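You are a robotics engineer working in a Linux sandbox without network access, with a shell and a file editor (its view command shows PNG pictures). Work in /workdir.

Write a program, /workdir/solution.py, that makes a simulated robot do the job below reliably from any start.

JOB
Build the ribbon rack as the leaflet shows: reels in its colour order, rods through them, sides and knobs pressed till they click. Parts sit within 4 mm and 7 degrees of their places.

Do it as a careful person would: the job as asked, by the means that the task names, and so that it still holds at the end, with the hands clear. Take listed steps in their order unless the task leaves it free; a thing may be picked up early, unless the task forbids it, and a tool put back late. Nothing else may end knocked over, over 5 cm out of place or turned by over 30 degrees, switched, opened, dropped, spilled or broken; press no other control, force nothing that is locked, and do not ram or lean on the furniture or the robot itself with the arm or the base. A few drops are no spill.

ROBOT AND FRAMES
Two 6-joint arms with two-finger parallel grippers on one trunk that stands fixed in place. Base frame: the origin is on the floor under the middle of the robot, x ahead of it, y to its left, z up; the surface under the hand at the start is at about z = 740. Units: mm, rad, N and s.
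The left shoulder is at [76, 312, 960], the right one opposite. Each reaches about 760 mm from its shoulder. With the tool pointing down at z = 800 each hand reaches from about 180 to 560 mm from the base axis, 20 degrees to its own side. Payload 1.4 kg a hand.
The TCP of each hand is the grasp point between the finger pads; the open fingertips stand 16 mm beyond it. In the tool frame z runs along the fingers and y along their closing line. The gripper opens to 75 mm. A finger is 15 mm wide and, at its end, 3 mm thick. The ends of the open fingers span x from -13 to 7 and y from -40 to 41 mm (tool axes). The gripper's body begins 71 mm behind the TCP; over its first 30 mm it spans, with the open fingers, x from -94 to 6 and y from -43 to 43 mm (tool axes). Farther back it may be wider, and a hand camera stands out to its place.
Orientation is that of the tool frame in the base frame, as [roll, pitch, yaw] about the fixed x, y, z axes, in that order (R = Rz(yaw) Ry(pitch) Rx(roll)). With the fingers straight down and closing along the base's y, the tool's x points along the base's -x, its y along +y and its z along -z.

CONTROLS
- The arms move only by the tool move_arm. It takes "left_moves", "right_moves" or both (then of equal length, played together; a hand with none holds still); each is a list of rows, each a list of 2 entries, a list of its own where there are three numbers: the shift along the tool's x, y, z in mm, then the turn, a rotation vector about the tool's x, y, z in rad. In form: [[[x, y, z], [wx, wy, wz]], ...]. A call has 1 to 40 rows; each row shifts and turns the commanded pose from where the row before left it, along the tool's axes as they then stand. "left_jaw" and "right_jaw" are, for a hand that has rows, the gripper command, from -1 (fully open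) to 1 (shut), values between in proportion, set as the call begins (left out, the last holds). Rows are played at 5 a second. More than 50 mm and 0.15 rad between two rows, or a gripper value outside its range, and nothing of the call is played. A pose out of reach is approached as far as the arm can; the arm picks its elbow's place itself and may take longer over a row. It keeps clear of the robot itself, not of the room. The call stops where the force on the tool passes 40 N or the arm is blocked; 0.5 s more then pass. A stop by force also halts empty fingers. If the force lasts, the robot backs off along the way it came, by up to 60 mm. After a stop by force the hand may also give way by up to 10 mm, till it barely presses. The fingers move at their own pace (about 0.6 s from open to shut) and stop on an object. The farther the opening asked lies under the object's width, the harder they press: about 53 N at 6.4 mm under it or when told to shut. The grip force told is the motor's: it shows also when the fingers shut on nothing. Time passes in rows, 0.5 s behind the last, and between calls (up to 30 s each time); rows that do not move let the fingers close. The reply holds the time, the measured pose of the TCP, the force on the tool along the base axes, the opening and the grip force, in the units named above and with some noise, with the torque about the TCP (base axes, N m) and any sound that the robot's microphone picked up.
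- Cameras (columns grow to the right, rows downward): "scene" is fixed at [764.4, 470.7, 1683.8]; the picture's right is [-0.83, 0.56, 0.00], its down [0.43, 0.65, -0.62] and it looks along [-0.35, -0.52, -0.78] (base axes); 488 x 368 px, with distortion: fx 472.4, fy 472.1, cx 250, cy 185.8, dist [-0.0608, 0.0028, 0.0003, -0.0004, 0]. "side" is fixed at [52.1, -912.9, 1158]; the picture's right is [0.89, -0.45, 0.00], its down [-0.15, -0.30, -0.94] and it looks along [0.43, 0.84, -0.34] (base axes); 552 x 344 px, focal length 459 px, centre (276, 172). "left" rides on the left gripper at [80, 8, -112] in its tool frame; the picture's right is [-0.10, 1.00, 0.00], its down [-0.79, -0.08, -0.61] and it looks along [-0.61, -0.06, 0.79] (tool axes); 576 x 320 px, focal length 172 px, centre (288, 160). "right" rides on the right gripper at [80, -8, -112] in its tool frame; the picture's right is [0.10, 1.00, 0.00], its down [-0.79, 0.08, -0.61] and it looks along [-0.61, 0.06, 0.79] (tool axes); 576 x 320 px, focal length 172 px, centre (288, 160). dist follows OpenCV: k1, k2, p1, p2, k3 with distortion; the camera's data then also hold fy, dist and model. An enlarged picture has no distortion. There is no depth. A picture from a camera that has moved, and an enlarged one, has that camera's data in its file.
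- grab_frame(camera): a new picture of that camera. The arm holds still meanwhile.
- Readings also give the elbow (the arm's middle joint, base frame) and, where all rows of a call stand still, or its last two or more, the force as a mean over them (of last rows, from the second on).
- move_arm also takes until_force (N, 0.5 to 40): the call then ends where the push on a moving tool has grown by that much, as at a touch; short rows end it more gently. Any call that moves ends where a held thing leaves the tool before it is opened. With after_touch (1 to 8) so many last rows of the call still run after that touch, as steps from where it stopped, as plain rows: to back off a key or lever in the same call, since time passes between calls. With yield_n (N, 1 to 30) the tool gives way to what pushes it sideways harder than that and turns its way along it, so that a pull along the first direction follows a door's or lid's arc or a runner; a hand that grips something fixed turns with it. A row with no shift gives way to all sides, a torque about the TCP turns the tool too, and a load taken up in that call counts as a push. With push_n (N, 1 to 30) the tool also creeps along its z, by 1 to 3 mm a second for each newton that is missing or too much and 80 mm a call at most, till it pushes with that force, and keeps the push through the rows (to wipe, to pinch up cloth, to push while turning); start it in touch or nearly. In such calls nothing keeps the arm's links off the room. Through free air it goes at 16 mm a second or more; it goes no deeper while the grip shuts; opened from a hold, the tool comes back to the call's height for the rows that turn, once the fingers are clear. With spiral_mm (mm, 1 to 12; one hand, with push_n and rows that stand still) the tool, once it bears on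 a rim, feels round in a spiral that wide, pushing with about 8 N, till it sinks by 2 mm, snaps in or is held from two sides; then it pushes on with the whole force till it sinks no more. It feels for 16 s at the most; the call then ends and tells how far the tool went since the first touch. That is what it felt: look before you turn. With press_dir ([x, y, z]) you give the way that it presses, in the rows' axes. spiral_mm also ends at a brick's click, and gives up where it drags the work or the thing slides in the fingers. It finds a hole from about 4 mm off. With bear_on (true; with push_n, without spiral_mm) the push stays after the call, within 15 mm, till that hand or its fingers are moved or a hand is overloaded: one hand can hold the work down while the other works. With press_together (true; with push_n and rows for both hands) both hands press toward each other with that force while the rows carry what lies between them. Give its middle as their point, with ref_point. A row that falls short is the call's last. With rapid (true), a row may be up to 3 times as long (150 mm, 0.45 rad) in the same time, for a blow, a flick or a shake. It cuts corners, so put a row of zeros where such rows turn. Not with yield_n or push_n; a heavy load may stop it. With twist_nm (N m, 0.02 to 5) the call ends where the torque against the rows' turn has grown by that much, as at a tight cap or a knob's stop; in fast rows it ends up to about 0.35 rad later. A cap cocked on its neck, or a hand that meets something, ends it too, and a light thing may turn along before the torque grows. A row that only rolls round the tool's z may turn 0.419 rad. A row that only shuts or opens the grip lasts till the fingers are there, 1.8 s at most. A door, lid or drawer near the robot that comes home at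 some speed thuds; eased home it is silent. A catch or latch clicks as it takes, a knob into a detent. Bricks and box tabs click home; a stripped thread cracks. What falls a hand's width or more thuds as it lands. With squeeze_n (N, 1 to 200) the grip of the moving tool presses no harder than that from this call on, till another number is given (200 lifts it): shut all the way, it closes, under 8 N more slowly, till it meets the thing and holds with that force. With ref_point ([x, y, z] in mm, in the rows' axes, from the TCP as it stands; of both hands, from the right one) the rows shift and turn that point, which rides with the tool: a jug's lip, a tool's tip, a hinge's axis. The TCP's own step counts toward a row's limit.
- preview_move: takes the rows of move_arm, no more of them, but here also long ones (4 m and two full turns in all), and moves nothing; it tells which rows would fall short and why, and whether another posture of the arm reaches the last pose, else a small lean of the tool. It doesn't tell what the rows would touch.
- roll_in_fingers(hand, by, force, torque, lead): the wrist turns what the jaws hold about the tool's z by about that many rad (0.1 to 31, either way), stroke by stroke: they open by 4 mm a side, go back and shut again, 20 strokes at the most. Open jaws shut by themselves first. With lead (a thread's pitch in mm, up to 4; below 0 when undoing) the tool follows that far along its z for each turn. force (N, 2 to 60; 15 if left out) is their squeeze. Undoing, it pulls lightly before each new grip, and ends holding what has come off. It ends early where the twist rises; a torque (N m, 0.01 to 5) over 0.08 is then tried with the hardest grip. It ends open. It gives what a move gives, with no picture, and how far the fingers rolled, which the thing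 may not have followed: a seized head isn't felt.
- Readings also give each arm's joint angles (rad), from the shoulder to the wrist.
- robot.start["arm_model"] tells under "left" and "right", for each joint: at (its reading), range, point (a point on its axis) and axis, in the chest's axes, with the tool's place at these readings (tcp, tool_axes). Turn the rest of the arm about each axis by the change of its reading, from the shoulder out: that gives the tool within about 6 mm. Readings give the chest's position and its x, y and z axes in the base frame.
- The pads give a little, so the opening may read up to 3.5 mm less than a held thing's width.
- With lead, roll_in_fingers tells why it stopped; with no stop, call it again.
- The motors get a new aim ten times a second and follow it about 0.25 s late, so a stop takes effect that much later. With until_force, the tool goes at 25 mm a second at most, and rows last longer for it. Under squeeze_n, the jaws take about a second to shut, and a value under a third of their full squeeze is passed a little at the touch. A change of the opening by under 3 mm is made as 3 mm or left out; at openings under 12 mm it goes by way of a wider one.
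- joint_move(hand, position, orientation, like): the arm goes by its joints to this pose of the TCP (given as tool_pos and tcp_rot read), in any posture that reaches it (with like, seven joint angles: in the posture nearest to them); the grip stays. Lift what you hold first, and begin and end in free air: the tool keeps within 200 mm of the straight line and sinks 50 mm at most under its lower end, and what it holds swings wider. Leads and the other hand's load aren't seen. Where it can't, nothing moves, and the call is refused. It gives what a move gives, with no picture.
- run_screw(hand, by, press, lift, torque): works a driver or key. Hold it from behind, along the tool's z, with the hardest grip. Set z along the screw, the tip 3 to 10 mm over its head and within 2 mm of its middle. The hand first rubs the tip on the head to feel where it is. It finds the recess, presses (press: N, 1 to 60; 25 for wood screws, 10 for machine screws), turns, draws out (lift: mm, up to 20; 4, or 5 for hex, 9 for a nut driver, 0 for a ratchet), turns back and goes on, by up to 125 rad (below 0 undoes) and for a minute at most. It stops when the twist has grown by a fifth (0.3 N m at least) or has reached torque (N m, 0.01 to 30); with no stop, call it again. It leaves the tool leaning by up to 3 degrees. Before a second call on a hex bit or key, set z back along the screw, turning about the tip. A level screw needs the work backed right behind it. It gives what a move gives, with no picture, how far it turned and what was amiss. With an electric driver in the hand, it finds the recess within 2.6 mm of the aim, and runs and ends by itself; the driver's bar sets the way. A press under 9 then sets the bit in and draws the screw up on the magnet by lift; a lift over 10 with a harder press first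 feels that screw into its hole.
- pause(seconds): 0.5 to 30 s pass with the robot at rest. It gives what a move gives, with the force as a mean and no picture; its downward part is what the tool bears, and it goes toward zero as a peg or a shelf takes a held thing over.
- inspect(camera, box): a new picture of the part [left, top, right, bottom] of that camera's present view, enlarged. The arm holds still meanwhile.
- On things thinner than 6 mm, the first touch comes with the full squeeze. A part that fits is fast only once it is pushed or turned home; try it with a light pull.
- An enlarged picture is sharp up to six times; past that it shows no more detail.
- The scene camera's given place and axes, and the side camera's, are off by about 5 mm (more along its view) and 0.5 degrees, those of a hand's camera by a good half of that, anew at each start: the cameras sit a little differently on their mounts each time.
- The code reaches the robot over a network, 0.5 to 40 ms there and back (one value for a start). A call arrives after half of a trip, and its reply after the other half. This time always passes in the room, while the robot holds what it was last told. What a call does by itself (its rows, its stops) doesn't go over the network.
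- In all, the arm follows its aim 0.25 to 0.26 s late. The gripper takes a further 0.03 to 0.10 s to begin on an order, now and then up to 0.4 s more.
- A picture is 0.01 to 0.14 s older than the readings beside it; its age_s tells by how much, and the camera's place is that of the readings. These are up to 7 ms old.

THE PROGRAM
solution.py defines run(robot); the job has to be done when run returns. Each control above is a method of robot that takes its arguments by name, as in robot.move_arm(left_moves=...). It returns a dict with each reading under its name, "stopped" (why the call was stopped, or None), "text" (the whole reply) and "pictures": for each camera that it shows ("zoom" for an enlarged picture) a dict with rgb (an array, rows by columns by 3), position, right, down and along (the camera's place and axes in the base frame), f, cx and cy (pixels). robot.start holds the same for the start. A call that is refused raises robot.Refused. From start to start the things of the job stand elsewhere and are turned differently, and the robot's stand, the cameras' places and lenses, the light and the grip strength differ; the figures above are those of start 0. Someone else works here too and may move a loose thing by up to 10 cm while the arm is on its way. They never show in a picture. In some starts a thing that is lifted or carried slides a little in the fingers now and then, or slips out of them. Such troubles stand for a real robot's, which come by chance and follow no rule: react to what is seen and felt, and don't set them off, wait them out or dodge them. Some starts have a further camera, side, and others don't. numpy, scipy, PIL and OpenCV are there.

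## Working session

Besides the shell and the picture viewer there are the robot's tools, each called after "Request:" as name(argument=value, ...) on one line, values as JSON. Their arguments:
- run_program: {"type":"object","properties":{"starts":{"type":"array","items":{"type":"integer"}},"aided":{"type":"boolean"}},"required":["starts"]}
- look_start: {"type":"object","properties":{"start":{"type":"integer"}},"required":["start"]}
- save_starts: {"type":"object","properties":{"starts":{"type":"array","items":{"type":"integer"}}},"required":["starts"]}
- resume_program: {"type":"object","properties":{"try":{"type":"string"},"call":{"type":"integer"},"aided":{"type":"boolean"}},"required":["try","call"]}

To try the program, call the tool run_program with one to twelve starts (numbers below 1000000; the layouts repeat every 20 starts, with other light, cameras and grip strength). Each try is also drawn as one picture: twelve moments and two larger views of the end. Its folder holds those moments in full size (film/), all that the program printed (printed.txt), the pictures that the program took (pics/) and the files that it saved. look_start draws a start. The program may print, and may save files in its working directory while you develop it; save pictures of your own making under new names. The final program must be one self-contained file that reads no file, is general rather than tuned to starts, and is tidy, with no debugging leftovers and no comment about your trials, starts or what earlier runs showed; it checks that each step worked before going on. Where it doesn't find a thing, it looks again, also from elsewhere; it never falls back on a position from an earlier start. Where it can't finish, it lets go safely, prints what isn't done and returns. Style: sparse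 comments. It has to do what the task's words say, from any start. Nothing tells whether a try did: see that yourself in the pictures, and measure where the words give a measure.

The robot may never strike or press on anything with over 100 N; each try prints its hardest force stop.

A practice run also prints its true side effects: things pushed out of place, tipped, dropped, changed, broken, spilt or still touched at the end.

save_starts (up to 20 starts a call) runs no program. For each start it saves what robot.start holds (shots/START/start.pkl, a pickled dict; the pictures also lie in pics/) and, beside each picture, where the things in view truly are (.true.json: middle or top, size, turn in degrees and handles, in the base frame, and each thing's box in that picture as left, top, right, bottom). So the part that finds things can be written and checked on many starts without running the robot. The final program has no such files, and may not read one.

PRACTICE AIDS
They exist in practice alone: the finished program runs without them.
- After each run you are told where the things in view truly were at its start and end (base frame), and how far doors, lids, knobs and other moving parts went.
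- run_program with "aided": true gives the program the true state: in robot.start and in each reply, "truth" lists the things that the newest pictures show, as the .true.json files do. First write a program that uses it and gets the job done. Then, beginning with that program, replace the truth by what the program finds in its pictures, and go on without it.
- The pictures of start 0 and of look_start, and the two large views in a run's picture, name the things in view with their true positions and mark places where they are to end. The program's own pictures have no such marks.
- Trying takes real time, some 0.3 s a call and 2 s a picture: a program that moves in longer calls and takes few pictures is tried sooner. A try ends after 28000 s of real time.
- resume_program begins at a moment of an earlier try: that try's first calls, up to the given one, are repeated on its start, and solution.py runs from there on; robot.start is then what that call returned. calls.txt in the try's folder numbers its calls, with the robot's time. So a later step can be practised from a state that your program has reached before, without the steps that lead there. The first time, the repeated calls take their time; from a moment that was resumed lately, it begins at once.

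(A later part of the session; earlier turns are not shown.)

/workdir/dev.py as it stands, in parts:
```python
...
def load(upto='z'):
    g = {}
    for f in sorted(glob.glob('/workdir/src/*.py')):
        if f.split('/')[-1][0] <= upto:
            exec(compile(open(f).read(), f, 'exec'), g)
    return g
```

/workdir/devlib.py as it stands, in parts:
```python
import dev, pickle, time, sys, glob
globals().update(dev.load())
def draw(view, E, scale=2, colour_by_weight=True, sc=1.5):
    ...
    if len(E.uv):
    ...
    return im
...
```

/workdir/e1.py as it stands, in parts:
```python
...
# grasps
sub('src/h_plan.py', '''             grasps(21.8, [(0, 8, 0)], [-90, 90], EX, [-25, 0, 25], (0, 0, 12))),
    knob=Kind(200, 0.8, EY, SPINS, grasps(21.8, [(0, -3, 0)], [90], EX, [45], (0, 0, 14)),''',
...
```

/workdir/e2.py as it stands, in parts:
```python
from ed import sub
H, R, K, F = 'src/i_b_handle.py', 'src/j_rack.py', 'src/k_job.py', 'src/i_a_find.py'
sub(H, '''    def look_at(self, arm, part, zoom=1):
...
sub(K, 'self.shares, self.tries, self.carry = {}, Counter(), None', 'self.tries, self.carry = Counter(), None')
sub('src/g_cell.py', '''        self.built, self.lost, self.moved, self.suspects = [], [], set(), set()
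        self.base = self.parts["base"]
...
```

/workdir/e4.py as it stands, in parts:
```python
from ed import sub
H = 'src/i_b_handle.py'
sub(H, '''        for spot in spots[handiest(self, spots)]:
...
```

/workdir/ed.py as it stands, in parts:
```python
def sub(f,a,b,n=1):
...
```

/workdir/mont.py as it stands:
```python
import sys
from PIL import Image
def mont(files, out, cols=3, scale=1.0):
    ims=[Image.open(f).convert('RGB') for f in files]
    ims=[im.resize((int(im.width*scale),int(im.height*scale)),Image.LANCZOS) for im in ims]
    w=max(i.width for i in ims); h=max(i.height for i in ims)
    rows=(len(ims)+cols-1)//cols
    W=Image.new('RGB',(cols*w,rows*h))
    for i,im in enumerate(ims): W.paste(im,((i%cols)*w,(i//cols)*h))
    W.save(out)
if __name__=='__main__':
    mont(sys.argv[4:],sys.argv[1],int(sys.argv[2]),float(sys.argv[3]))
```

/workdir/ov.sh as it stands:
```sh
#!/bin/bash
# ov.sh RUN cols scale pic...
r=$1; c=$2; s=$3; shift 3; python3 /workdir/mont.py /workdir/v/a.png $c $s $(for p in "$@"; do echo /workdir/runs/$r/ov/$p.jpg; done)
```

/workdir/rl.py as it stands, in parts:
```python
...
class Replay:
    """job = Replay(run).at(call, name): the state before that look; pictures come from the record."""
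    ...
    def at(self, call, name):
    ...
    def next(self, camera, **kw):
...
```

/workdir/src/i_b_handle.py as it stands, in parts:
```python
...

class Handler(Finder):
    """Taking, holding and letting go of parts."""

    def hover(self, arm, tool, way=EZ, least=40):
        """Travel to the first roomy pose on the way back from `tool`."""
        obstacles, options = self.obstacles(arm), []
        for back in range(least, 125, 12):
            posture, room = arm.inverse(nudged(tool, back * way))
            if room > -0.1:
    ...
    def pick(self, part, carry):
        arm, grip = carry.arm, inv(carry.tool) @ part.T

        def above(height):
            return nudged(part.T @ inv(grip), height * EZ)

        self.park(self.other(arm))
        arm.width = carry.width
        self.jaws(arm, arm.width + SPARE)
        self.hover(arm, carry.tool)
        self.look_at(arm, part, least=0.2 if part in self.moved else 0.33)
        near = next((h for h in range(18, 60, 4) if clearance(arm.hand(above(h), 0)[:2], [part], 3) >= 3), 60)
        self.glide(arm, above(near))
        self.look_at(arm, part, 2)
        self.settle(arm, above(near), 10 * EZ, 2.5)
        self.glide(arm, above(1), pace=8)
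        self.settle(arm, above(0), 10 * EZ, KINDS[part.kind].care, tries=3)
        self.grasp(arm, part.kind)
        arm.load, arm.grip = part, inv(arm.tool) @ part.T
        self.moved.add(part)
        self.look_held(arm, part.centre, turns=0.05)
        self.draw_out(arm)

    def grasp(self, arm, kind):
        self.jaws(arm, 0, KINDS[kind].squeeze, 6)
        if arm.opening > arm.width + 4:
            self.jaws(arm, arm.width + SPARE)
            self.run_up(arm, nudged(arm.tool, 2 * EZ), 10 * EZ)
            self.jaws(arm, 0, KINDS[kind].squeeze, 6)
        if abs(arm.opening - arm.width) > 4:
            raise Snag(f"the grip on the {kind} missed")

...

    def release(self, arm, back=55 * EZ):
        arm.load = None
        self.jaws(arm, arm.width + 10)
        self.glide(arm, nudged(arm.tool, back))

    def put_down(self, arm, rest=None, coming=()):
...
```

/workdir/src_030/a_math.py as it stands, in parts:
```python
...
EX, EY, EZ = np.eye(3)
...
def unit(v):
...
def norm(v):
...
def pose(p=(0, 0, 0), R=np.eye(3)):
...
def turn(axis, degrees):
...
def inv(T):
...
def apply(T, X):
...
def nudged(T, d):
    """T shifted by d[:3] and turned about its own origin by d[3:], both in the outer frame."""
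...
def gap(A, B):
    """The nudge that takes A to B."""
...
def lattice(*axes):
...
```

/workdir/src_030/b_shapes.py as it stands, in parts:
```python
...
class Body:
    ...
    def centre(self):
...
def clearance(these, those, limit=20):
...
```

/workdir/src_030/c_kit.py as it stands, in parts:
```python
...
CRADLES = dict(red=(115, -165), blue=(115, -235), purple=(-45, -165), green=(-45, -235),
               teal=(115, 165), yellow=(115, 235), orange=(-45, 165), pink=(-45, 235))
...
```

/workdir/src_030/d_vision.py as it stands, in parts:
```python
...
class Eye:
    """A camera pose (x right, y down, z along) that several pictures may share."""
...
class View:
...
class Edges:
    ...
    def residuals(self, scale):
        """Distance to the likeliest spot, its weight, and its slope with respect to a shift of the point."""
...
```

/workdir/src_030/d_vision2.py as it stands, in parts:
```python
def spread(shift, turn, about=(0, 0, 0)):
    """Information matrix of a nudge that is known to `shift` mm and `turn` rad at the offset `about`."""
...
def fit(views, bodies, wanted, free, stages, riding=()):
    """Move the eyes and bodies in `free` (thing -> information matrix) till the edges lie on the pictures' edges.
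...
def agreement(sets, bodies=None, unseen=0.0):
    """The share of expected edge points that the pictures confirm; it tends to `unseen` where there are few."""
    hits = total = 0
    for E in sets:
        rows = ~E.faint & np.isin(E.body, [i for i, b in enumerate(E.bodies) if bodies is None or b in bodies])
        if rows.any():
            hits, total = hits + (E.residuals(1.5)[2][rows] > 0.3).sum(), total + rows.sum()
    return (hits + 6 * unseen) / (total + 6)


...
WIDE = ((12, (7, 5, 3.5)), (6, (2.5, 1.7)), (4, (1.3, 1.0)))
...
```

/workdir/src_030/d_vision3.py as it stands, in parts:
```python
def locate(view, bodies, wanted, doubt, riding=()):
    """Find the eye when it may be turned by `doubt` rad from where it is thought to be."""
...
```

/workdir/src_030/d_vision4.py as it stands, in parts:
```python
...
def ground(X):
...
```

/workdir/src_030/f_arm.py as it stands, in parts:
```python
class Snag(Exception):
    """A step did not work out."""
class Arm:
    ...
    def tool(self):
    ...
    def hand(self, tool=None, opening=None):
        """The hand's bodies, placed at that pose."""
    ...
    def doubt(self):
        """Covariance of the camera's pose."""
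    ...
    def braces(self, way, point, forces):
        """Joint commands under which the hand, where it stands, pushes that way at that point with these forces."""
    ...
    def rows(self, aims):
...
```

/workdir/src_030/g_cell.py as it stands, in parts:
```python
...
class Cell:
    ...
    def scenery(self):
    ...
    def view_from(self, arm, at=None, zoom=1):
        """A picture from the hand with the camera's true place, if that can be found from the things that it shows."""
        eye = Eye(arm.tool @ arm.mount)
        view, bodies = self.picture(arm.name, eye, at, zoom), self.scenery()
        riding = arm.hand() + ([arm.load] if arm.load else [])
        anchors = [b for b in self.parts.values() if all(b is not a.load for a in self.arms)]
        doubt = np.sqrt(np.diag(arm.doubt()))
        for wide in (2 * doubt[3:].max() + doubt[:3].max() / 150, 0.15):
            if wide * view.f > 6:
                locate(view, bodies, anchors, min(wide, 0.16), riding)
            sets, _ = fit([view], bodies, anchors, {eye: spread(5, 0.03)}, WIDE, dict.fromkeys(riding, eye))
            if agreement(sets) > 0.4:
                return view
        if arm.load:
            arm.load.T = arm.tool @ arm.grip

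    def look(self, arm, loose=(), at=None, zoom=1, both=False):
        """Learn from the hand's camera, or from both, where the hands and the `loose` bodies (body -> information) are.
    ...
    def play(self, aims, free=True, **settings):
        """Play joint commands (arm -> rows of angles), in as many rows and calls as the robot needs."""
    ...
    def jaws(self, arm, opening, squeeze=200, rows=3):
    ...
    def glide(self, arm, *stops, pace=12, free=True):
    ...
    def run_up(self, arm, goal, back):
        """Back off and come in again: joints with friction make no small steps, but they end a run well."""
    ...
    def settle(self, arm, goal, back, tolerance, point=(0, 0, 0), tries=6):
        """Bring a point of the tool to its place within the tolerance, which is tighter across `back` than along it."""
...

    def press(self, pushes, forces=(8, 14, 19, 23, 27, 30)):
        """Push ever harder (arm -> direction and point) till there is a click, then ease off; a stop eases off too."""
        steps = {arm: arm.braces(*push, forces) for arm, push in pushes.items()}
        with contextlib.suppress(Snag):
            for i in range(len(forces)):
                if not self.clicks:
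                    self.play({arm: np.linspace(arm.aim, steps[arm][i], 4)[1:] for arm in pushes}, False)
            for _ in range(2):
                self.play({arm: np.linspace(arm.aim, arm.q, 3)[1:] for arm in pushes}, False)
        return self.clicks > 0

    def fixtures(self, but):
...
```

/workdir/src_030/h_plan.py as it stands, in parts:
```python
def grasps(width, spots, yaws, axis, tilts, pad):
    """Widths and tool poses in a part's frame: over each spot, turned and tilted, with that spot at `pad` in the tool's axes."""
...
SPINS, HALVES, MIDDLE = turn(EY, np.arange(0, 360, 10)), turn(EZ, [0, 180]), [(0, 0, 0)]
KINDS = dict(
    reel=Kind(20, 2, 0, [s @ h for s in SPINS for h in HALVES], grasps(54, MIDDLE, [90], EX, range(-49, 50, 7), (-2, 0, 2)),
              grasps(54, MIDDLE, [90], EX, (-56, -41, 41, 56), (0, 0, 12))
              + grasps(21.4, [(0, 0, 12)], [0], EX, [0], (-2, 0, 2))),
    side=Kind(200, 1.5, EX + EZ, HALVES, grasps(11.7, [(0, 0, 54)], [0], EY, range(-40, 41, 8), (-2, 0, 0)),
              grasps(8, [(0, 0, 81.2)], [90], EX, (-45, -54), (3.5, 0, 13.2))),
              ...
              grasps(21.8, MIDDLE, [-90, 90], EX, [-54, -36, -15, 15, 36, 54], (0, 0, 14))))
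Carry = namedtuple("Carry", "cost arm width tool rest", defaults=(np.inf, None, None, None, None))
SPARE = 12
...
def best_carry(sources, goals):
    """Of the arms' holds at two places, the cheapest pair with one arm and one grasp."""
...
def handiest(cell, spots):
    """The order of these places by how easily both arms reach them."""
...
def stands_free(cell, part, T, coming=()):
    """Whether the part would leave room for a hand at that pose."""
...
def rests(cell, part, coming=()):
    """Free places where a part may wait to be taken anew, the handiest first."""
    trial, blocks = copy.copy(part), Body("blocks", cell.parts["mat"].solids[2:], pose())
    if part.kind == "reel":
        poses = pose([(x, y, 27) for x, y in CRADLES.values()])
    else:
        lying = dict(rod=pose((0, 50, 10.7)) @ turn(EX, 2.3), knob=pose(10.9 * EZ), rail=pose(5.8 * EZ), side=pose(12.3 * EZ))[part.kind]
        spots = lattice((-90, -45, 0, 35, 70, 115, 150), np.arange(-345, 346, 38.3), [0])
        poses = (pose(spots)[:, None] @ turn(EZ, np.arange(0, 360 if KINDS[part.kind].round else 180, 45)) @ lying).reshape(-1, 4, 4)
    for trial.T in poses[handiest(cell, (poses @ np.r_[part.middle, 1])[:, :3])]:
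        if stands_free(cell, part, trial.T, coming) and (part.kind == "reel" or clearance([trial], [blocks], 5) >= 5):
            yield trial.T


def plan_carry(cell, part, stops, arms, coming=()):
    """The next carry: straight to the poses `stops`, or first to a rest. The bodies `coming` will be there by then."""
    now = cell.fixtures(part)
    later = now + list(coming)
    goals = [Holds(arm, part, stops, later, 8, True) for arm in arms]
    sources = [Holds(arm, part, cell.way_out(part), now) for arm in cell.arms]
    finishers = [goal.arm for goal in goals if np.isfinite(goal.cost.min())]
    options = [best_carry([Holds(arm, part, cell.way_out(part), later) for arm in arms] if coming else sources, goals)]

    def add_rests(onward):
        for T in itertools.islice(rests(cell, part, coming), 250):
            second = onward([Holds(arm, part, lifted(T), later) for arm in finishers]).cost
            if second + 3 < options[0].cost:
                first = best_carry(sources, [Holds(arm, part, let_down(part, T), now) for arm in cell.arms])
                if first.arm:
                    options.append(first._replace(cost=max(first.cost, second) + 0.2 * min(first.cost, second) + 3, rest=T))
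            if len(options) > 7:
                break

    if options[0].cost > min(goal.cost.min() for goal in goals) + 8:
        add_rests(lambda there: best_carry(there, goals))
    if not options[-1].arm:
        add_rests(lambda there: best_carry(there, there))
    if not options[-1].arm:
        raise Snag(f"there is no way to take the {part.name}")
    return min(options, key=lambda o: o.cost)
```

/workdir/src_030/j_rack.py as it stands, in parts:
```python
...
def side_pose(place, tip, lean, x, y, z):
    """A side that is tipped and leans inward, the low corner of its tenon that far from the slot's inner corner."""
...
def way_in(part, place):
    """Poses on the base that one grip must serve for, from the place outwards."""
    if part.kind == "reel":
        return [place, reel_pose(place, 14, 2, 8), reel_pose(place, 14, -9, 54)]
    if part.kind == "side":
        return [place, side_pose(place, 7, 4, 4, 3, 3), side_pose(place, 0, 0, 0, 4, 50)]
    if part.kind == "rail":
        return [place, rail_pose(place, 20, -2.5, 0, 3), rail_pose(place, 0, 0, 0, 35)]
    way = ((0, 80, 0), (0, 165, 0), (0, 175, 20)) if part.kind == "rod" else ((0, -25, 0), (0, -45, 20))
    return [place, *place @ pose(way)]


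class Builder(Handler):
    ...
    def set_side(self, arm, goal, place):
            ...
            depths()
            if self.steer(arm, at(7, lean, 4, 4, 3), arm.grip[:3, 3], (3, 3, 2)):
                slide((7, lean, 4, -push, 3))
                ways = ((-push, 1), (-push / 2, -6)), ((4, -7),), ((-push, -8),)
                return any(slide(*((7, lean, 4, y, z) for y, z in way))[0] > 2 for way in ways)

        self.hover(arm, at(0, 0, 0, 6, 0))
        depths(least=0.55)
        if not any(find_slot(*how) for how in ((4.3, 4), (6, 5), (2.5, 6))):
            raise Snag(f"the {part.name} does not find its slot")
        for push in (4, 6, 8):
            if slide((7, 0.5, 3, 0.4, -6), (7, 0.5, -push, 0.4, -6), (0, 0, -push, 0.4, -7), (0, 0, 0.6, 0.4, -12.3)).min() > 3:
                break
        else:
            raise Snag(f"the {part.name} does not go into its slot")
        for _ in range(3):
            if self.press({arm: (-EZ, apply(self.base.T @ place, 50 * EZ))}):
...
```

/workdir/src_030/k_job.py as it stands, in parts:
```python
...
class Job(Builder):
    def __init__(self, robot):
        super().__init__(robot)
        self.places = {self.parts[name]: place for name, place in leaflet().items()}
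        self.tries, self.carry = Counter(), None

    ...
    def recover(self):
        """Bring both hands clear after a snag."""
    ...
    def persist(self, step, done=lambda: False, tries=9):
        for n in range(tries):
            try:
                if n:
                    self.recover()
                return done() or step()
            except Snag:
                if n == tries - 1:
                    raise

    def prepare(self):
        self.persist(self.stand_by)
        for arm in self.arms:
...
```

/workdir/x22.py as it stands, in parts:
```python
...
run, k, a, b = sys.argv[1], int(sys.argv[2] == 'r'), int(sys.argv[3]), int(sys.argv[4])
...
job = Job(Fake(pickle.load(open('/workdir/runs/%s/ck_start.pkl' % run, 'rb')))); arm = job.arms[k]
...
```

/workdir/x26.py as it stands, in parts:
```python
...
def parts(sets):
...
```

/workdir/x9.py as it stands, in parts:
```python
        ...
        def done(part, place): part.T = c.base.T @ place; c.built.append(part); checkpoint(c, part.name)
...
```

```bash
cd /workdir && python3 x22.py 030_start78 l 486 497; ./ov.sh 030_start78 1 0.8 145 146; python3 - <<'E'
import sys; sys.path.insert(0,'/workdir')
from rl import *
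R=Replay('030_start78'); job=R.at(488,'look'); a=job.arms[0]; print(job.kit[:3,3], np.round(a.q,2).tolist(), a.tool, a.chain.range.round(2).tolist())
for n in range(488,497): print(n, R.calls[n][2], R.calls[n][4].get('left_joint angles'), R.calls[n][4].get('left_elbow'), R.calls[n][4].get('t'))
E
```

```text
487 move_arm tool [ -38.7 -294.0   47.7] z [0.01, -0.76, -0.65] load None F [-9.5 18.3  5.2] open 34.4
489 move_arm tool [ -33.7 -298.1   55.0] z [0.04, -0.77, -0.63] load None F [-9.5 15.8  5.4] open 34.4
490 move_arm tool [ -33.5 -295.7   50.6] z [0.05, -0.77, -0.64] load None F [-9.3 17.9  5.8] open 34.4
491 move_arm tool [ -33.3 -297.5   53.7] z [0.05, -0.77, -0.63] load None F [-8.6 16.6  5.0] open 34.4
492 move_arm tool [ -33.7 -296.7   52.6] z [0.04, -0.77, -0.64] load None F [-8.5 16.8  5.5] open 34.4
493 move_arm tool [ -36.7 -298.0   50.6] z [0.04, -0.77, -0.64] load None F [-10.7  26.4  12.6] open 34.4
494 move_arm tool [ -40.0 -299.5   50.1] z [0.02, -0.77, -0.63] load None F [-7.2 19.9 13.1] open 34.4
495 move_arm tool [ -39.6 -300.4   50.3] z [0.02, -0.78, -0.63] load None F [-12.4  30.0  14.1] open 34.4
496 move_arm tool [ -41.7 -312.7   48.1] z [0.03, -0.81, -0.58] load None F [-5.7 13.6  6.8] open 34.0
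[396.3 -33.0 756.2] [1.11, 1.27, 0.85, 0.16, 1.23, -1.83] [[   1.0    0.0    0.0  -38.1]
 [   0.0   -0.6   -0.8 -294.9]
 [   0.0    0.8   -0.6   47.5]
 [   0.0    0.0    0.0    1.0]] [[-2.58, 3.02], [-1.54, 2.06], [0.03, 3.05], [-1.54, 1.54], [0.03, 3.11], [-2.06, 2.06]]
488 inspect None None None
489 move_arm [1.122, 1.281, 0.0, 0.822, 0.154, 1.26, -1.791] [178.0, 53.9, 1035.0] 773.5
490 move_arm [1.121, 1.278, 0.0, 0.836, 0.148, 1.267, -1.787] [179.1, 53.9, 1036.0] 775.4
491 move_arm [1.122, 1.279, 0.0, 0.827, 0.147, 1.26, -1.784] [178.0, 53.9, 1036.0] 777.5
492 move_arm [1.121, 1.279, 0.0, 0.827, 0.157, 1.26, -1.789] [179.1, 54.2, 1036.0] 779.5
493 move_arm [1.127, 1.286, 0.0, 0.826, 0.15, 1.257, -1.775] [176.9, 52.9, 1033.9] 781.2
494 move_arm [1.122, 1.288, 0.0, 0.824, 0.15, 1.236, -1.778] [179.1, 54.1, 1034.0] 783.1
495 move_arm [1.122, 1.292, 0.0, 0.815, 0.155, 1.236, -1.777] [178.9, 53.0, 1033.0] 785.1
496 move_arm [1.136, 1.326, 0.0, 0.812, 0.051, 1.236, -1.785] [176.1, 49.0, 1024.0] 787.0
```

View /workdir/v/a.png

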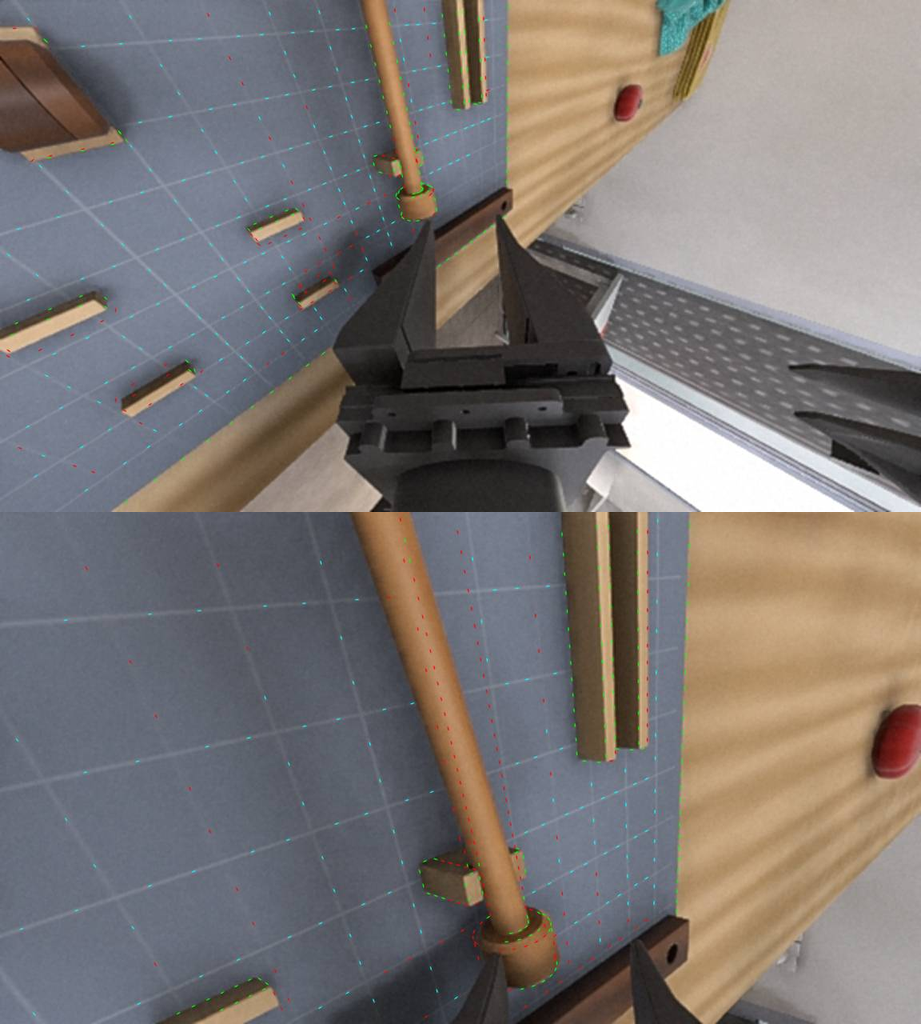

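```bash
cd /workdir && python3 - <<'E'
from ed import sub
sub('src/j_rack.py', "((4.3, 4), (6, 5), (2.5, 6))", "((0.7, 4), (2.2, 5), (-0.7, 6))")
sub('src/j_rack.py', "side_pose(place, 7, 4, 4, 3, 3)", "side_pose(place, 7, 2, 4, 3, 3)")
sub('src/g_cell.py', '''    def press(self, pushes, forces=(8, 14, 19, 23, 27, 30)):
        """Push ever harder (arm -> direction and point) till there is a click, then ease off; a stop eases off too."""
        steps = {arm: arm.braces(*push, forces) for arm, push in pushes.items()}
        with contextlib.suppress(Snag):
            for i in range(len(forces)):
                if not self.clicks:
                    self.play({arm: np.linspace(arm.aim, steps[arm][i], 4)[1:] for arm in pushes}, False)
            for _ in range(2):
                self.play({arm: np.linspace(arm.aim, arm.q, 3)[1:] for arm in pushes}, False)
        return self.clicks > 0
''', '''    def press(self, pushes):
        """Push ever harder (arm -> direction and point) till there is a click; after a stop, once more and brisker."""
        for forces in ((8, 14, 19, 23, 27, 30), (8, 27)):
            steps = {arm: arm.braces(*push, forces) for arm, push in pushes.items()}
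            with contextlib.suppress(Snag):
                for i in range(len(forces)):
                    if not self.clicks:
                        self.play({arm: np.linspace(arm.aim, steps[arm][i], 4)[1:] for arm in pushes}, False)
                for _ in range(2):
                    self.play({arm: np.linspace(arm.aim, arm.q, 3)[1:] for arm in pushes}, False)
                break
        return self.clicks > 0
''')
sub('src/k_job.py', '''        for n in range(tries):
            try:
                if n:
                    self.recover()
                return done() or step()
            except Snag:
                if n == tries - 1:
                    raise
''', '''        for n in range(tries):
            try:
                if self.snagged:
                    self.recover()
                    self.snagged = False
                return done() or step()
            except Snag:
                self.snagged = True
                if n == tries - 1:
                    raise
''')
sub('src/k_job.py', "self.tries, self.carry = Counter(), None", "self.tries, self.carry, self.snagged = Counter(), None, False")
sub('src/i_b_handle.py', '''class Handler(Finder):''', '''def upward(tool):
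    """The way up that keeps the open fingers clear of what lies between them."""
    return unit(EZ - tool[2, 1] * tool[:3, 1])


class Handler(Finder):''')
sub('src/i_b_handle.py', '''        arm, grip = carry.arm, inv(carry.tool) @ part.T

        def above(height):
            return nudged(part.T @ inv(grip), height * EZ)
''', '''        arm, grip, up = carry.arm, inv(carry.tool) @ part.T, upward(carry.tool)

        def above(height):
            return nudged(part.T @ inv(grip), height * up)
''')
sub('src/i_b_handle.py', "self.settle(arm, above(near), 10 * EZ, 2.5)", "self.settle(arm, above(near), 10 * up, 2.5)")
sub('src/i_b_handle.py', "self.settle(arm, above(0), 10 * EZ, KINDS", "self.settle(arm, above(0), 10 * up, KINDS")
sub('src/i_b_handle.py', "self.run_up(arm, nudged(arm.tool, 2 * EZ), 10 * EZ)", "self.run_up(arm, nudged(arm.tool, 2 * EZ), 10 * upward(arm.tool))")
sub('src/i_b_handle.py', '''    def release(self, arm, back=55 * EZ):
        arm.load = None
        self.jaws(arm, arm.width + 10)
        self.glide(arm, nudged(arm.tool, back))
''', '''    def release(self, arm, back=None):
        arm.load = None
        self.jaws(arm, arm.width + 10)
        self.glide(arm, nudged(arm.tool, 55 * upward(arm.tool) if back is None else back))
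''')
E
grep -n "release(\|let_stay(" src/*.py
cat > x29.py <<'E'
from rl import *
# true and false fits of view_from: agreement with and without grid marks
G = Job.look.__globals__
def ag(sets, grid):
    E = sets[0]; rows = ~E.faint & (grid | ~E.ridge); return (E.residuals(1.5)[2][rows] > 0.3).sum() / (rows.sum() + 6), rows.sum()
rng = np.random.default_rng(1)
for run in sys.argv[1:]:
    R = Replay(run); true, false = [], []
    looks = [r for r in R.states if r[2] == 'look']
    for r in looks[len(looks) // 2::3]:
        job = R.at(r[1], 'look'); arm = R.args[0]
        try: p = R.next(arm.name)['pictures']['zoom']
        except StopIteration: continue
        bodies = job.scenery(); anchors = [b for b in job.parts.values() if all(b is not a.load for a in job.arms)]
        for k, out in enumerate((true, false)):
            eye = Eye(nudged(arm.tool @ arm.mount, k * np.r_[unit(rng.normal(size=3)) * 10, unit(rng.normal(size=3)) * 0.12])); view = View(p, eye); T0 = arm.tool @ arm.mount
            riding = arm.hand(eye.T @ inv(arm.mount))
            if not k and view.f > 200: locate(view, bodies, anchors, 0.02, riding)
            sets, _ = fit([view], bodies, anchors, {eye: spread(5, 0.03)}, WIDE, dict.fromkeys(riding, eye))
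            if k and norm(gap(T0, eye.T)[:3]) < 5 and norm(gap(T0, eye.T)[3:]) < 0.03: continue
            out.append((ag(sets, True)[0], ag(sets, False)[0], ag(sets, False)[1]))
    true, false = np.array(true), np.array(false)
    print(run, len(true), 'true min', np.sort(true[:, 0])[:4].round(2).tolist(), np.sort(true[:, 1])[:4].round(2).tolist(), 'n', np.sort(true[:, 2])[:3], 'false max', np.sort(false[:, 0])[-4:].round(2).tolist(), np.sort(false[:, 1])[-4:].round(2).tolist())
E
time python3 x29.py 030_start60 030_start68 030_start77 030_start79
```

```text
src/i_b_handle.py:109:    def release(self, arm, back=None):
src/i_b_handle.py:132:        self.release(arm)
src/i_b_handle.py:153:                    self.release(arm)
src/j_rack.py:74:        self.release(arm)
src/j_rack.py:80:    def let_stay(self, arm, place, back):
src/j_rack.py:83:        self.release(arm, back)
src/j_rack.py:142:                return self.let_stay(arm, place, 55 * EZ)
src/j_rack.py:187:        self.let_stay(arm, place, (0, 40, 25))
src/j_rack.py:242:        self.let_stay(arm, place, (0, -40, 25))
src/j_rack.py:243:        self.release(backer, (0, 40, 25))
src/k_job.py:36:                    self.draw_out(arm) if arm.load else self.release(arm)
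030_start60 37 true min [0.44, 0.47, 0.48, 0.5] [0.52, 0.52, 0.54, 0.55] n [153.0 175.0 182.0] false max [0.3, 0.3, 0.34, 0.39] [0.28, 0.3, 0.36, 0.47]
030_start68 33 true min [0.43, 0.48, 0.57, 0.57] [0.48, 0.51, 0.53, 0.53] n [213.0 215.0 222.0] false max [0.18, 0.19, 0.19, 0.26] [0.19, 0.19, 0.2, 0.26]
030_start77 45 true min [0.3, 0.32, 0.33, 0.33] [0.4, 0.41, 0.43, 0.43] n [155.0 157.0 158.0] false max [0.19, 0.2, 0.21, 0.21] [0.19, 0.19, 0.21, 0.22]
030_start79 33 true min [0.59, 0.61, 0.62, 0.63] [0.45, 0.54, 0.61, 0.63] n [206.0 217.0 229.0] false max [0.21, 0.23, 0.3, 0.31] [0.22, 0.23, 0.23, 0.3]
real	1m43.250s
user	3m6.266s
sys	0m1.001s
```

```bash
cd /workdir && python3 - <<'E'
from ed import sub
sub('src/d_vision2.py', "rows = ~E.faint & np.isin(E.body,", "rows = ~E.faint & ~E.ridge & np.isin(E.body,")
sub('src/g_cell.py', "for wide in (2 * doubt[3:].max() + doubt[:3].max() / 150, 0.15):", "for wide, least in ((2 * doubt[3:].max() + doubt[:3].max() / 150, 0.4), (0.15, 0.33)):")
sub('src/g_cell.py', "            if agreement(sets) > 0.4:\n                return view", "            if agreement(sets) > least:\n                return view")
sub('src/h_plan.py', '''    trial, blocks = copy.copy(part), Body("blocks", cell.parts["mat"].solids[2:], pose())
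    if part.kind == "reel":
        poses = pose([(x, y, 27) for x, y in CRADLES.values()])
    else:
        lying = dict(rod=pose((0, 50, 10.7)) @ turn(EX, 2.3), knob=pose(10.9 * EZ), rail=pose(5.8 * EZ), side=pose(12.3 * EZ))[part.kind]
        spots = lattice((-90, -45, 0, 35, 70, 115, 150), np.arange(-345, 346, 38.3), [0])
        poses = (pose(spots)[:, None] @ turn(EZ, np.arange(0, 360 if KINDS[part.kind].round else 180, 45)) @ lying).reshape(-1, 4, 4)
    for trial.T in poses[handiest(cell, (poses @ np.r_[part.middle, 1])[:, :3])]:
        if stands_free(cell, part, trial.T, coming) and (part.kind == "reel" or clearance([trial], [blocks], 5) >= 5):
            yield trial.T
''', '''    trial, blocks = copy.copy(part), Body("blocks", cell.parts["mat"].solids[2:], pose())
    cradles = pose([(x, y, 27) for x, y in CRADLES.values()]) if part.kind == "reel" else np.zeros((0, 4, 4))
    spots = lattice((-90, -45, 0, 35, 70, 115, 150), np.arange(-345, 346, 38.3), [0])
    yaws = np.arange(0, 360 if part.kind in ("rod", "knob") else 180, 45)
    on_mat = (pose(spots)[:, None] @ turn(EZ, yaws) @ RESTING[part.kind]).reshape(-1, 4, 4)
    for poses in (cradles, on_mat):
        for trial.T in poses[handiest(cell, (poses @ np.r_[part.middle, 1])[:, :3])]:
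            if stands_free(cell, part, trial.T, coming) and (poses is cradles or clearance([trial], [blocks], 5) >= 5):
                yield trial.T
''')
sub('src/h_plan.py', '''Carry = namedtuple(''', '''RESTING = dict(reel=pose(27 * EZ), side=pose(12.3 * EZ), rod=pose((0, 50, 10.7)) @ turn(EX, 2.3), knob=pose(10.9 * EZ), rail=pose(5.8 * EZ))
Carry = namedtuple(''')
E
cat > t27.py <<'E'
from devlib import *
import multiprocessing as mp
# dropped parts: is there a chain of carries from a random resting pose to the rack?
np.set_printoptions(suppress=True, linewidth=200, precision=0, floatmode='fixed')
class R: pass
LIE = dict(reel=[pose(10.7 * EZ) @ turn(EX, 90), pose(10.7 * EZ) @ turn(EX, -90), pose(27 * EZ)], side=[pose((0, 35, 5.9)) @ turn(EX, 90)],
           rod=[RESTING['rod']], knob=[pose(10.9 * EZ), pose(10 * EZ) @ turn(EX, 90), pose(10 * EZ) @ turn(EX, -90)], rail=[pose(5.8 * EZ), pose(10.8 * EZ) @ turn(EY, 90)])
def one(a):
    seed, kind = a; rng = np.random.default_rng(seed); s = rng.choice([0, 0, 0, 2, 2, 4, 7, 8, 11, 17, 18])
    r = R(); r.start = pickle.load(open(f'shots/{s}/start.pkl', 'rb')); c = Job(r); t = time.time()
    part = [p for p in c.places if p.kind == kind]; part = part[rng.integers(len(part))]
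    for p, T in c.places.items():
        if p is part: break
        p.T = T; c.built.append(p)
    home = part.centre; blocks = Body("blocks", c.parts["mat"].solids[2:], pose())
    for _ in range(500):
        k = rng.integers(len(LIE[kind])); xy = home[:2] * rng.uniform(0.2, 1) + rng.normal(size=2) * 45
        part.T = pose(np.r_[xy, 0]) @ turn(EZ, rng.uniform(0, 360)) @ LIE[kind][k]
        if (ground(apply(part.T, part.skin)) == 0).all() and clearance([part], [b for b in c.parts.values() if b not in (part, c.parts['mat'])] + [blocks], 1) > 0.5: break
    o = '%d s%d %s lie%d %s near %.0f: ' % (seed, s, part.name, k, part.centre[:2], clearance([part], [b for b in c.parts.values() if b not in (part, c.parts['mat'])], 50)); ok = False
    for _ in range(4):
        try: k = plan_carry(c, part, way_in(part, c.places[part]), c.arms[1:] if kind == 'knob' else c.arms)
        except Snag: o += 'NONE'; break
        o += k.arm.name[0] + '%.0f' % k.cost + ('>(%d,%d,%d)>' % (*k.rest[:2, 3], np.degrees(np.arctan2(k.rest[1, 0], k.rest[0, 0]))) if k.rest is not None else '')
        if k.rest is None: ok = True; break
        part.T = k.rest
    return ok, o + ' %.0fs' % (time.time() - t)
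if __name__ == '__main__':
    kind = sys.argv[1]; seeds = range(int(sys.argv[2])) if len(sys.argv) == 3 else map(int, sys.argv[2:])
    with mp.Pool(2) as pool:
        res = pool.map(one, [(s, kind) for s in seeds], 1)
    for ok, o in res: print('ok ' if ok else 'BAD', o)
    print(kind, sum(ok for ok, _ in res), '/', len(res))
E
export OMP_NUM_THREADS=1 OPENBLAS_NUM_THREADS=1; time python3 t27.py reel 30
```

```text
ok  0 s17 orange reel lie2 [  5. 123.] near 10: r4 1s
ok  1 s4 red reel lie2 [ 125. -126.] near 32: r2 1s
ok  2 s17 blue reel lie0 [ -12. -119.] near 7: r12>(35,-268,0)>r6 15s
BAD 3 s11 pink reel lie1 [-40. 114.] near 2: NONE 52s
ok  4 s8 green reel lie1 [ -12. -114.] near 2: r11>(-45,-235,0)>r1 21s
ok  5 s8 yellow reel lie2 [ 25. 157.] near 22: r3 1s
ok  6 s2 red reel lie1 [ 153. -110.] near 7: r11>(115,-235,0)>r1 31s
ok  7 s18 orange reel lie2 [-77. 115.] near 4: l4 2s
ok  8 s8 blue reel lie2 [  47. -157.] near 7: r7>(-45,-165,0)>r3 11s
ok  9 s2 yellow reel lie2 [ 27. 173.] near 6: r1 1s
ok  10 s11 green reel lie0 [ -37. -113.] near 1: r10>(115,-235,0)>r2 26s
ok  11 s0 purple reel lie2 [ -54. -126.] near 19: r1 1s
ok  12 s7 blue reel lie2 [ -13. -142.] near 25: r1 1s
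ok  13 s17 yellow reel lie2 [101. 259.] near 18: l7>(-90,191,89)>r2 10s
ok  14 s0 yellow reel lie2 [ 47. 157.] near 17: r2 1s
ok  15 s18 orange reel lie0 [ -7. 120.] near 8: l10>(35,267,0)>l2 26s
ok  16 s4 red reel lie1 [ 156. -124.] near 21: r10>(35,-268,0)>r1 24s
ok  17 s11 yellow reel lie0 [  5. 114.] near 3: l11>(35,267,0)>r4 58s
ok  18 s17 teal reel lie2 [108. 191.] near 6: r12>(-90,229,89)>r7 9s
ok  19 s7 teal reel lie2 [110.  61.] near 2: r4 2s
ok  20 s17 blue reel lie1 [  19. -147.] near 16: r12>(35,-268,0)>r6 16s
ok  21 s2 yellow reel lie1 [ 13. 117.] near 5: r11>(115,-235,0)>r1 25s
ok  22 s11 blue reel lie2 [ -17. -119.] near 11: r2 1s
ok  23 s0 orange reel lie0 [ 61. 137.] near 25: r10>(35,-268,0)>r2 45s
ok  24 s2 blue reel lie2 [  95. -203.] near 4: r2 2s
ok  25 s4 purple reel lie2 [  25. -128.] near 15: r3 1s
ok  26 s17 teal reel lie2 [116.  95.] near 10: r9 8s
ok  27 s0 orange reel lie2 [-41. 138.] near 19: r2 1s
ok  28 s8 yellow reel lie0 [ 29. 128.] near 16: r11>(-45,191,89)>r2 24s
BAD 29 s18 pink reel lie1 [-22. 122.] near 5: NONE 50s
reel 28 / 30
real	4m36.324s
user	8m19.153s
sys	0m0.558s
```

```bash
cd /workdir && python3 - <<'E'
from ed import sub
sub('src/h_plan.py', "grasps(54, MIDDLE, [90], EX, (-56, -41, 41, 56), (0, 0, 12))", "grasps(54, MIDDLE, [90], EX, (-80, -56, -41, 41, 56, 80), (0, 0, 12))")
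sub('src/h_plan.py', '''    if not options[-1].arm:
        raise Snag(f"there is no way''', '''    if not options[-1].arm:
        options.append(best_carry(sources, sources)._replace(rest=next(rests(cell, part, coming), part.T)))
    if not options[-1].arm:
        raise Snag(f"there is no way''')
E
export OMP_NUM_THREADS=1 OPENBLAS_NUM_THREADS=1; time python3 t27.py reel 3 29;  time python3 t27.py knob 24
```

```text
ok  3 s11 pink reel lie1 [-40. 114.] near 2: l3>(-45,235,0)>r2 57s
ok  29 s18 pink reel lie1 [-22. 122.] near 5: l3>(-45,235,0)>r4 52s
reel 2 / 2
Still running in the background as job /tmp/bash_jobs.1000/973c12d2e7eb (pid 13285).
real	0m59.034s
user	1m51.320s
sys	0m0.151s
```

```bash
cd /workdir && export OMP_NUM_THREADS=1 OPENBLAS_NUM_THREADS=1; time python3 t27.py side 16; time python3 t27.py rod 16;  time python3 t27.py rail 12
```

```text
BAD 0 s17 right side lie0 [ -30. -140.] near -6: NONE 7s
BAD 1 s4 right side lie0 [ -47. -132.] near -6: NONE 10s
BAD 2 s17 left side lie0 [ 72. 231.] near -6: NONE 7s
BAD 3 s11 left side lie0 [ 49. 328.] near 2: NONE 9s
BAD 4 s8 right side lie0 [  11. -289.] near -2: NONE 5s
BAD 5 s8 right side lie0 [ 78. -83.] near -6: NONE 5s
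BAD 6 s2 right side lie0 [  57. -168.] near -8: NONE 7s
BAD 7 s18 right side lie0 [  43. -285.] near 2: NONE 8s
BAD 8 s8 left side lie0 [127. 341.] near 2: NONE 7s
ok  9 s2 right side lie0 [  22. -359.] near 2: r10>(70,-268,0)>r1 4s
BAD 10 s11 right side lie0 [   2. -256.] near -6: NONE 8s
BAD 11 s0 left side lie0 [ 67. 141.] near 5: NONE 9s
BAD 12 s7 left side lie0 [-0. 73.] near -8: NONE 9s
BAD 13 s17 right side lie0 [ 16. -85.] near -8: NONE 5s
BAD 14 s0 right side lie0 [  42. -223.] near -5: NONE 7s
ok  15 s18 right side lie0 [ -27. -491.] near 50: r10>(35,-153,0)>r1 4s
side 2 / 16
ok  0 s17 right rod lie0 [  60. -196.] near 6: r10>(-90,279,0)>l5 4s
ok  1 s4 right rod lie0 [  19. -237.] near 15: r10>(0,270,135)>l5 11s
ok  2 s17 left rod lie0 [ 29. 276.] near 50: l5 0s
ok  3 s11 left rod lie0 [ 68. 194.] near 17: l5 0s
ok  4 s8 right rod lie0 [ -41. -168.] near 1: r9>(-90,317,0)>l5 5s
ok  5 s8 right rod lie0 [  24. -254.] near 10: r9>(-80,341,45)>l5 6s
ok  6 s2 right rod lie0 [  53. -117.] near 16: r9>(34,309,135)>l5 16s
ok  7 s18 right rod lie0 [ -33. -214.] near 15: l11>(-90,279,0)>l5 5s
ok  8 s8 left rod lie0 [ -1. 136.] near 37: l5 0s
ok  9 s2 right rod lie0 [  60. -268.] near 44: r9>(-45,279,0)>l5 6s
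ok  10 s11 right rod lie0 [  -5. -224.] near 24: r9>(-45,279,0)>l5 5s
ok  11 s0 left rod lie0 [ 13. 201.] near 5: l5 0s
ok  12 s7 left rod lie0 [ 80. 334.] near 50: l6 0s
ok  13 s17 right rod lie0 [  62. -331.] near 34: r9>(0,270,135)>l5 5s
ok  14 s0 right rod lie0 [  64. -212.] near 3: r10>(-80,341,45)>l6 4s
ok  15 s18 right rod lie0 [   2. -190.] near 9: r10>(-35,-194,45)>l6 13s
rod 16 / 16
BAD 0 s17 rail lie1 [105. -33.] near 7: NONE 10s
BAD 1 s4 rail lie1 [166.  45.] near 50: NONE 23s
BAD 2 s17 rail lie1 [101.  93.] near 6: NONE 10s
BAD 3 s11 rail lie1 [118. -43.] near 4: NONE 26s
BAD 4 s8 rail lie1 [105.  45.] near 10: NONE 14s
ok  5 s8 rail lie0 [114. -57.] near 16: r8>(-90,-268,0)>r3 9s
ok  6 s2 rail lie0 [108.  51.] near 5: r7>(0,-268,89)>r3 11s
BAD 7 s18 rail lie1 [109. -79.] near 13: NONE 25s
BAD 8 s8 rail lie1 [  31. -109.] near 12: NONE 14s
BAD 9 s2 rail lie1 [97.  8.] near 1: NONE 25s
BAD 10 s11 rail lie1 [173. -27.] near 50: NONE 26s
BAD 11 s0 rail lie1 [119. -49.] near 10: NONE 24s
rail 2 / 12
real	1m7.768s
user	2m3.480s
sys	0m0.366s

real	0m58.473s
user	1m40.892s
sys	0m0.330s

real	2m7.878s
user	3m48.109s
sys	0m0.242s
```

```bash
cd /workdir; cat /tmp/bash_jobs.1000/973c12d2e7eb/stdout /tmp/bash_jobs.1000/973c12d2e7eb/stderr; diff -r src src_030 | head -150
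```

```text
ok  3 s11 pink reel lie1 [-40. 114.] near 2: l3>(-45,235,0)>r2 57s
ok  29 s18 pink reel lie1 [-22. 122.] near 5: l3>(-45,235,0)>r4 52s
reel 2 / 2
ok  0 s17 left knob lie0 [ 67. 105.] near 8: r11>(-90,152,-90)>r5 4s
ok  1 s4 left knob lie2 [-48. 104.] near 8: l12>(-90,191,-45)>r5 7s
ok  2 s17 right knob lie0 [  -4. -100.] near 2: r11>(-90,-153,-90)>r5 22s
ok  3 s11 right knob lie0 [   4. -189.] near 50: r9>(70,152,-135)>r5 4s
ok  4 s8 left knob lie2 [ 64. 122.] near 27: l5>(-45,152,-90)>r5 122s
ok  5 s8 left knob lie0 [ 40. 174.] near 50: l9>(0,152,-90)>r5 4s
ok  6 s2 left knob lie1 [ 11. 145.] near 49: l5>(70,191,-135)>r6 126s
ok  7 s18 left knob lie2 [-11. 144.] near 48: l12>(-45,267,-45)>r5 36s
ok  8 s8 right knob lie0 [   0. -195.] near 50: r9>(-90,267,45)>r5 10s
ok  9 s2 left knob lie0 [ 42. 160.] near 50: l9>(70,191,-90)>r6 4s
ok  10 s11 left knob lie0 [ 42. 161.] near 45: r8 0s
ok  11 s0 right knob lie2 [   1. -150.] near 50: r12>(-45,306,-45)>r5 21s
ok  12 s7 right knob lie2 [ -64. -120.] near 24: r5>(35,152,0)>r8>(35,152,-90)>r5 131s
ok  13 s17 left knob lie2 [ 33. 229.] near 50: l12>(-90,152,-90)>r5 4s
ok  14 s0 left knob lie2 [ 26. 173.] near 50: l5>(0,152,0)>r8>(35,152,-90)>r5 133s
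ok  15 s18 left knob lie2 [-26. 113.] near 17: r11>(35,-153,0)>r5 20s
ok  16 s4 left knob lie2 [ 56. 137.] near 41: r5>(-45,152,0)>r9>(-45,152,-90)>r5 119s
ok  17 s11 left knob lie0 [-13. 106.] near 11: r9>(70,152,-90)>r5 5s
ok  18 s17 right knob lie2 [  51. -170.] near 50: r12>(-90,152,-90)>r5 4s
ok  19 s7 right knob lie2 [   4. -137.] near 41: r13>(35,-153,0)>r5 34s
ok  20 s17 right knob lie1 [ -31. -101.] near 5: r12>(-90,152,89)>l8>(-90,267,-45)>r5 29s
ok  21 s2 left knob lie1 [-30.  98.] near 2: l8>(70,191,-135)>r6 122s
ok  22 s11 right knob lie0 [  88. -192.] near 50: r8>(70,152,-90)>r5 5s
ok  23 s0 left knob lie1 [ 40. 110.] near 14: l12>(-90,306,0)>r5 18s
knob 24 / 24

real	0m59.034s
user	1m51.320s
sys	0m0.151s

real	8m55.608s
user	16m32.782s
sys	0m0.496s
diff -r src/d_vision2.py src_030/d_vision2.py
59c59
<         rows = ~E.faint & ~E.ridge & np.isin(E.body, [i for i, b in enumerate(E.bodies) if bodies is None or b in bodies])
---
>         rows = ~E.faint & np.isin(E.body, [i for i, b in enumerate(E.bodies) if bodies is None or b in bodies])
diff -r src/g_cell.py src_030/g_cell.py
70c70
<         for wide, least in ((2 * doubt[3:].max() + doubt[:3].max() / 150, 0.4), (0.15, 0.33)):
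---
>         for wide in (2 * doubt[3:].max() + doubt[:3].max() / 150, 0.15):
74c74
<             if agreement(sets) > least:
---
>             if agreement(sets) > 0.4:
198,208c198,206
<     def press(self, pushes):
<         """Push ever harder (arm -> direction and point) till there is a click; after a stop, once more and brisker."""
<         for forces in ((8, 14, 19, 23, 27, 30), (8, 27)):
<             steps = {arm: arm.braces(*push, forces) for arm, push in pushes.items()}
<             with contextlib.suppress(Snag):
<                 for i in range(len(forces)):
<                     if not self.clicks:
<                         self.play({arm: np.linspace(arm.aim, steps[arm][i], 4)[1:] for arm in pushes}, False)
<                 for _ in range(2):
<                     self.play({arm: np.linspace(arm.aim, arm.q, 3)[1:] for arm in pushes}, False)
<                 break
---
>     def press(self, pushes, forces=(8, 14, 19, 23, 27, 30)):
>         """Push ever harder (arm -> direction and point) till there is a click, then ease off; a stop eases off too."""
>         steps = {arm: arm.braces(*push, forces) for arm, push in pushes.items()}
>         with contextlib.suppress(Snag):
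>             for i in range(len(forces)):
>                 if not self.clicks:
>                     self.play({arm: np.linspace(arm.aim, steps[arm][i], 4)[1:] for arm in pushes}, False)
>             for _ in range(2):
>                 self.play({arm: np.linspace(arm.aim, arm.q, 3)[1:] for arm in pushes}, False)
diff -r src/h_plan.py src_030/h_plan.py
22c22
<               grasps(54, MIDDLE, [90], EX, (-80, -56, -41, 41, 56, 80), (0, 0, 12))
---
>               grasps(54, MIDDLE, [90], EX, (-56, -41, 41, 56), (0, 0, 12))
35d34
< RESTING = dict(reel=pose(27 * EZ), side=pose(12.3 * EZ), rod=pose((0, 50, 10.7)) @ turn(EX, 2.3), knob=pose(10.9 * EZ), rail=pose(5.8 * EZ))
132,139c131,139
<     cradles = pose([(x, y, 27) for x, y in CRADLES.values()]) if part.kind == "reel" else np.zeros((0, 4, 4))
<     spots = lattice((-90, -45, 0, 35, 70, 115, 150), np.arange(-345, 346, 38.3), [0])
<     yaws = np.arange(0, 360 if part.kind in ("rod", "knob") else 180, 45)
<     on_mat = (pose(spots)[:, None] @ turn(EZ, yaws) @ RESTING[part.kind]).reshape(-1, 4, 4)
<     for poses in (cradles, on_mat):
<         for trial.T in poses[handiest(cell, (poses @ np.r_[part.middle, 1])[:, :3])]:
<             if stands_free(cell, part, trial.T, coming) and (poses is cradles or clearance([trial], [blocks], 5) >= 5):
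<                 yield trial.T
---
>     if part.kind == "reel":
>         poses = pose([(x, y, 27) for x, y in CRADLES.values()])
>     else:
>         lying = dict(rod=pose((0, 50, 10.7)) @ turn(EX, 2.3), knob=pose(10.9 * EZ), rail=pose(5.8 * EZ), side=pose(12.3 * EZ))[part.kind]
>         spots = lattice((-90, -45, 0, 35, 70, 115, 150), np.arange(-345, 346, 38.3), [0])
>         poses = (pose(spots)[:, None] @ turn(EZ, np.arange(0, 360 if KINDS[part.kind].round else 180, 45)) @ lying).reshape(-1, 4, 4)
>     for trial.T in poses[handiest(cell, (poses @ np.r_[part.middle, 1])[:, :3])]:
>         if stands_free(cell, part, trial.T, coming) and (part.kind == "reel" or clearance([trial], [blocks], 5) >= 5):
>             yield trial.T
165,166d164
<     if not options[-1].arm:
<         options.append(best_carry(sources, sources)._replace(rest=next(rests(cell, part, coming), part.T)))
diff -r src/i_b_handle.py src_030/i_b_handle.py
15,19d14
< def upward(tool):
<     """The way up that keeps the open fingers clear of what lies between them."""
<     return unit(EZ - tool[2, 1] * tool[:3, 1])
< 
< 
45c40
<         arm, grip, up = carry.arm, inv(carry.tool) @ part.T, upward(carry.tool)
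---
>         arm, grip = carry.arm, inv(carry.tool) @ part.T
48c43
<             return nudged(part.T @ inv(grip), height * up)
---
>             return nudged(part.T @ inv(grip), height * EZ)
58c53
<         self.settle(arm, above(near), 10 * up, 2.5)
---
>         self.settle(arm, above(near), 10 * EZ, 2.5)
60c55
<         self.settle(arm, above(0), 10 * up, KINDS[part.kind].care, tries=3)
---
>         self.settle(arm, above(0), 10 * EZ, KINDS[part.kind].care, tries=3)
71c66
<             self.run_up(arm, nudged(arm.tool, 2 * EZ), 10 * upward(arm.tool))
---
>             self.run_up(arm, nudged(arm.tool, 2 * EZ), 10 * EZ)
109c104
<     def release(self, arm, back=None):
---
>     def release(self, arm, back=55 * EZ):
112c107
<         self.glide(arm, nudged(arm.tool, 55 * upward(arm.tool) if back is None else back))
---
>         self.glide(arm, nudged(arm.tool, back))
diff -r src/j_rack.py src_030/j_rack.py
27c27
<         return [place, side_pose(place, 7, 2, 4, 3, 3), side_pose(place, 0, 0, 0, 4, 50)]
---
>         return [place, side_pose(place, 7, 4, 4, 3, 3), side_pose(place, 0, 0, 0, 4, 50)]
133c133
<         if not any(find_slot(*how) for how in ((0.7, 4), (2.2, 5), (-0.7, 6))):
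---
>         if not any(find_slot(*how) for how in ((4.3, 4), (6, 5), (2.5, 6))):
diff -r src/k_job.py src_030/k_job.py
16c16
<         self.tries, self.carry, self.snagged = Counter(), None, False
---
>         self.tries, self.carry = Counter(), None
70c70
<                 if self.snagged:
---
>                 if n:
72d71
<                     self.snagged = False
75d73
<                 self.snagged = True
```

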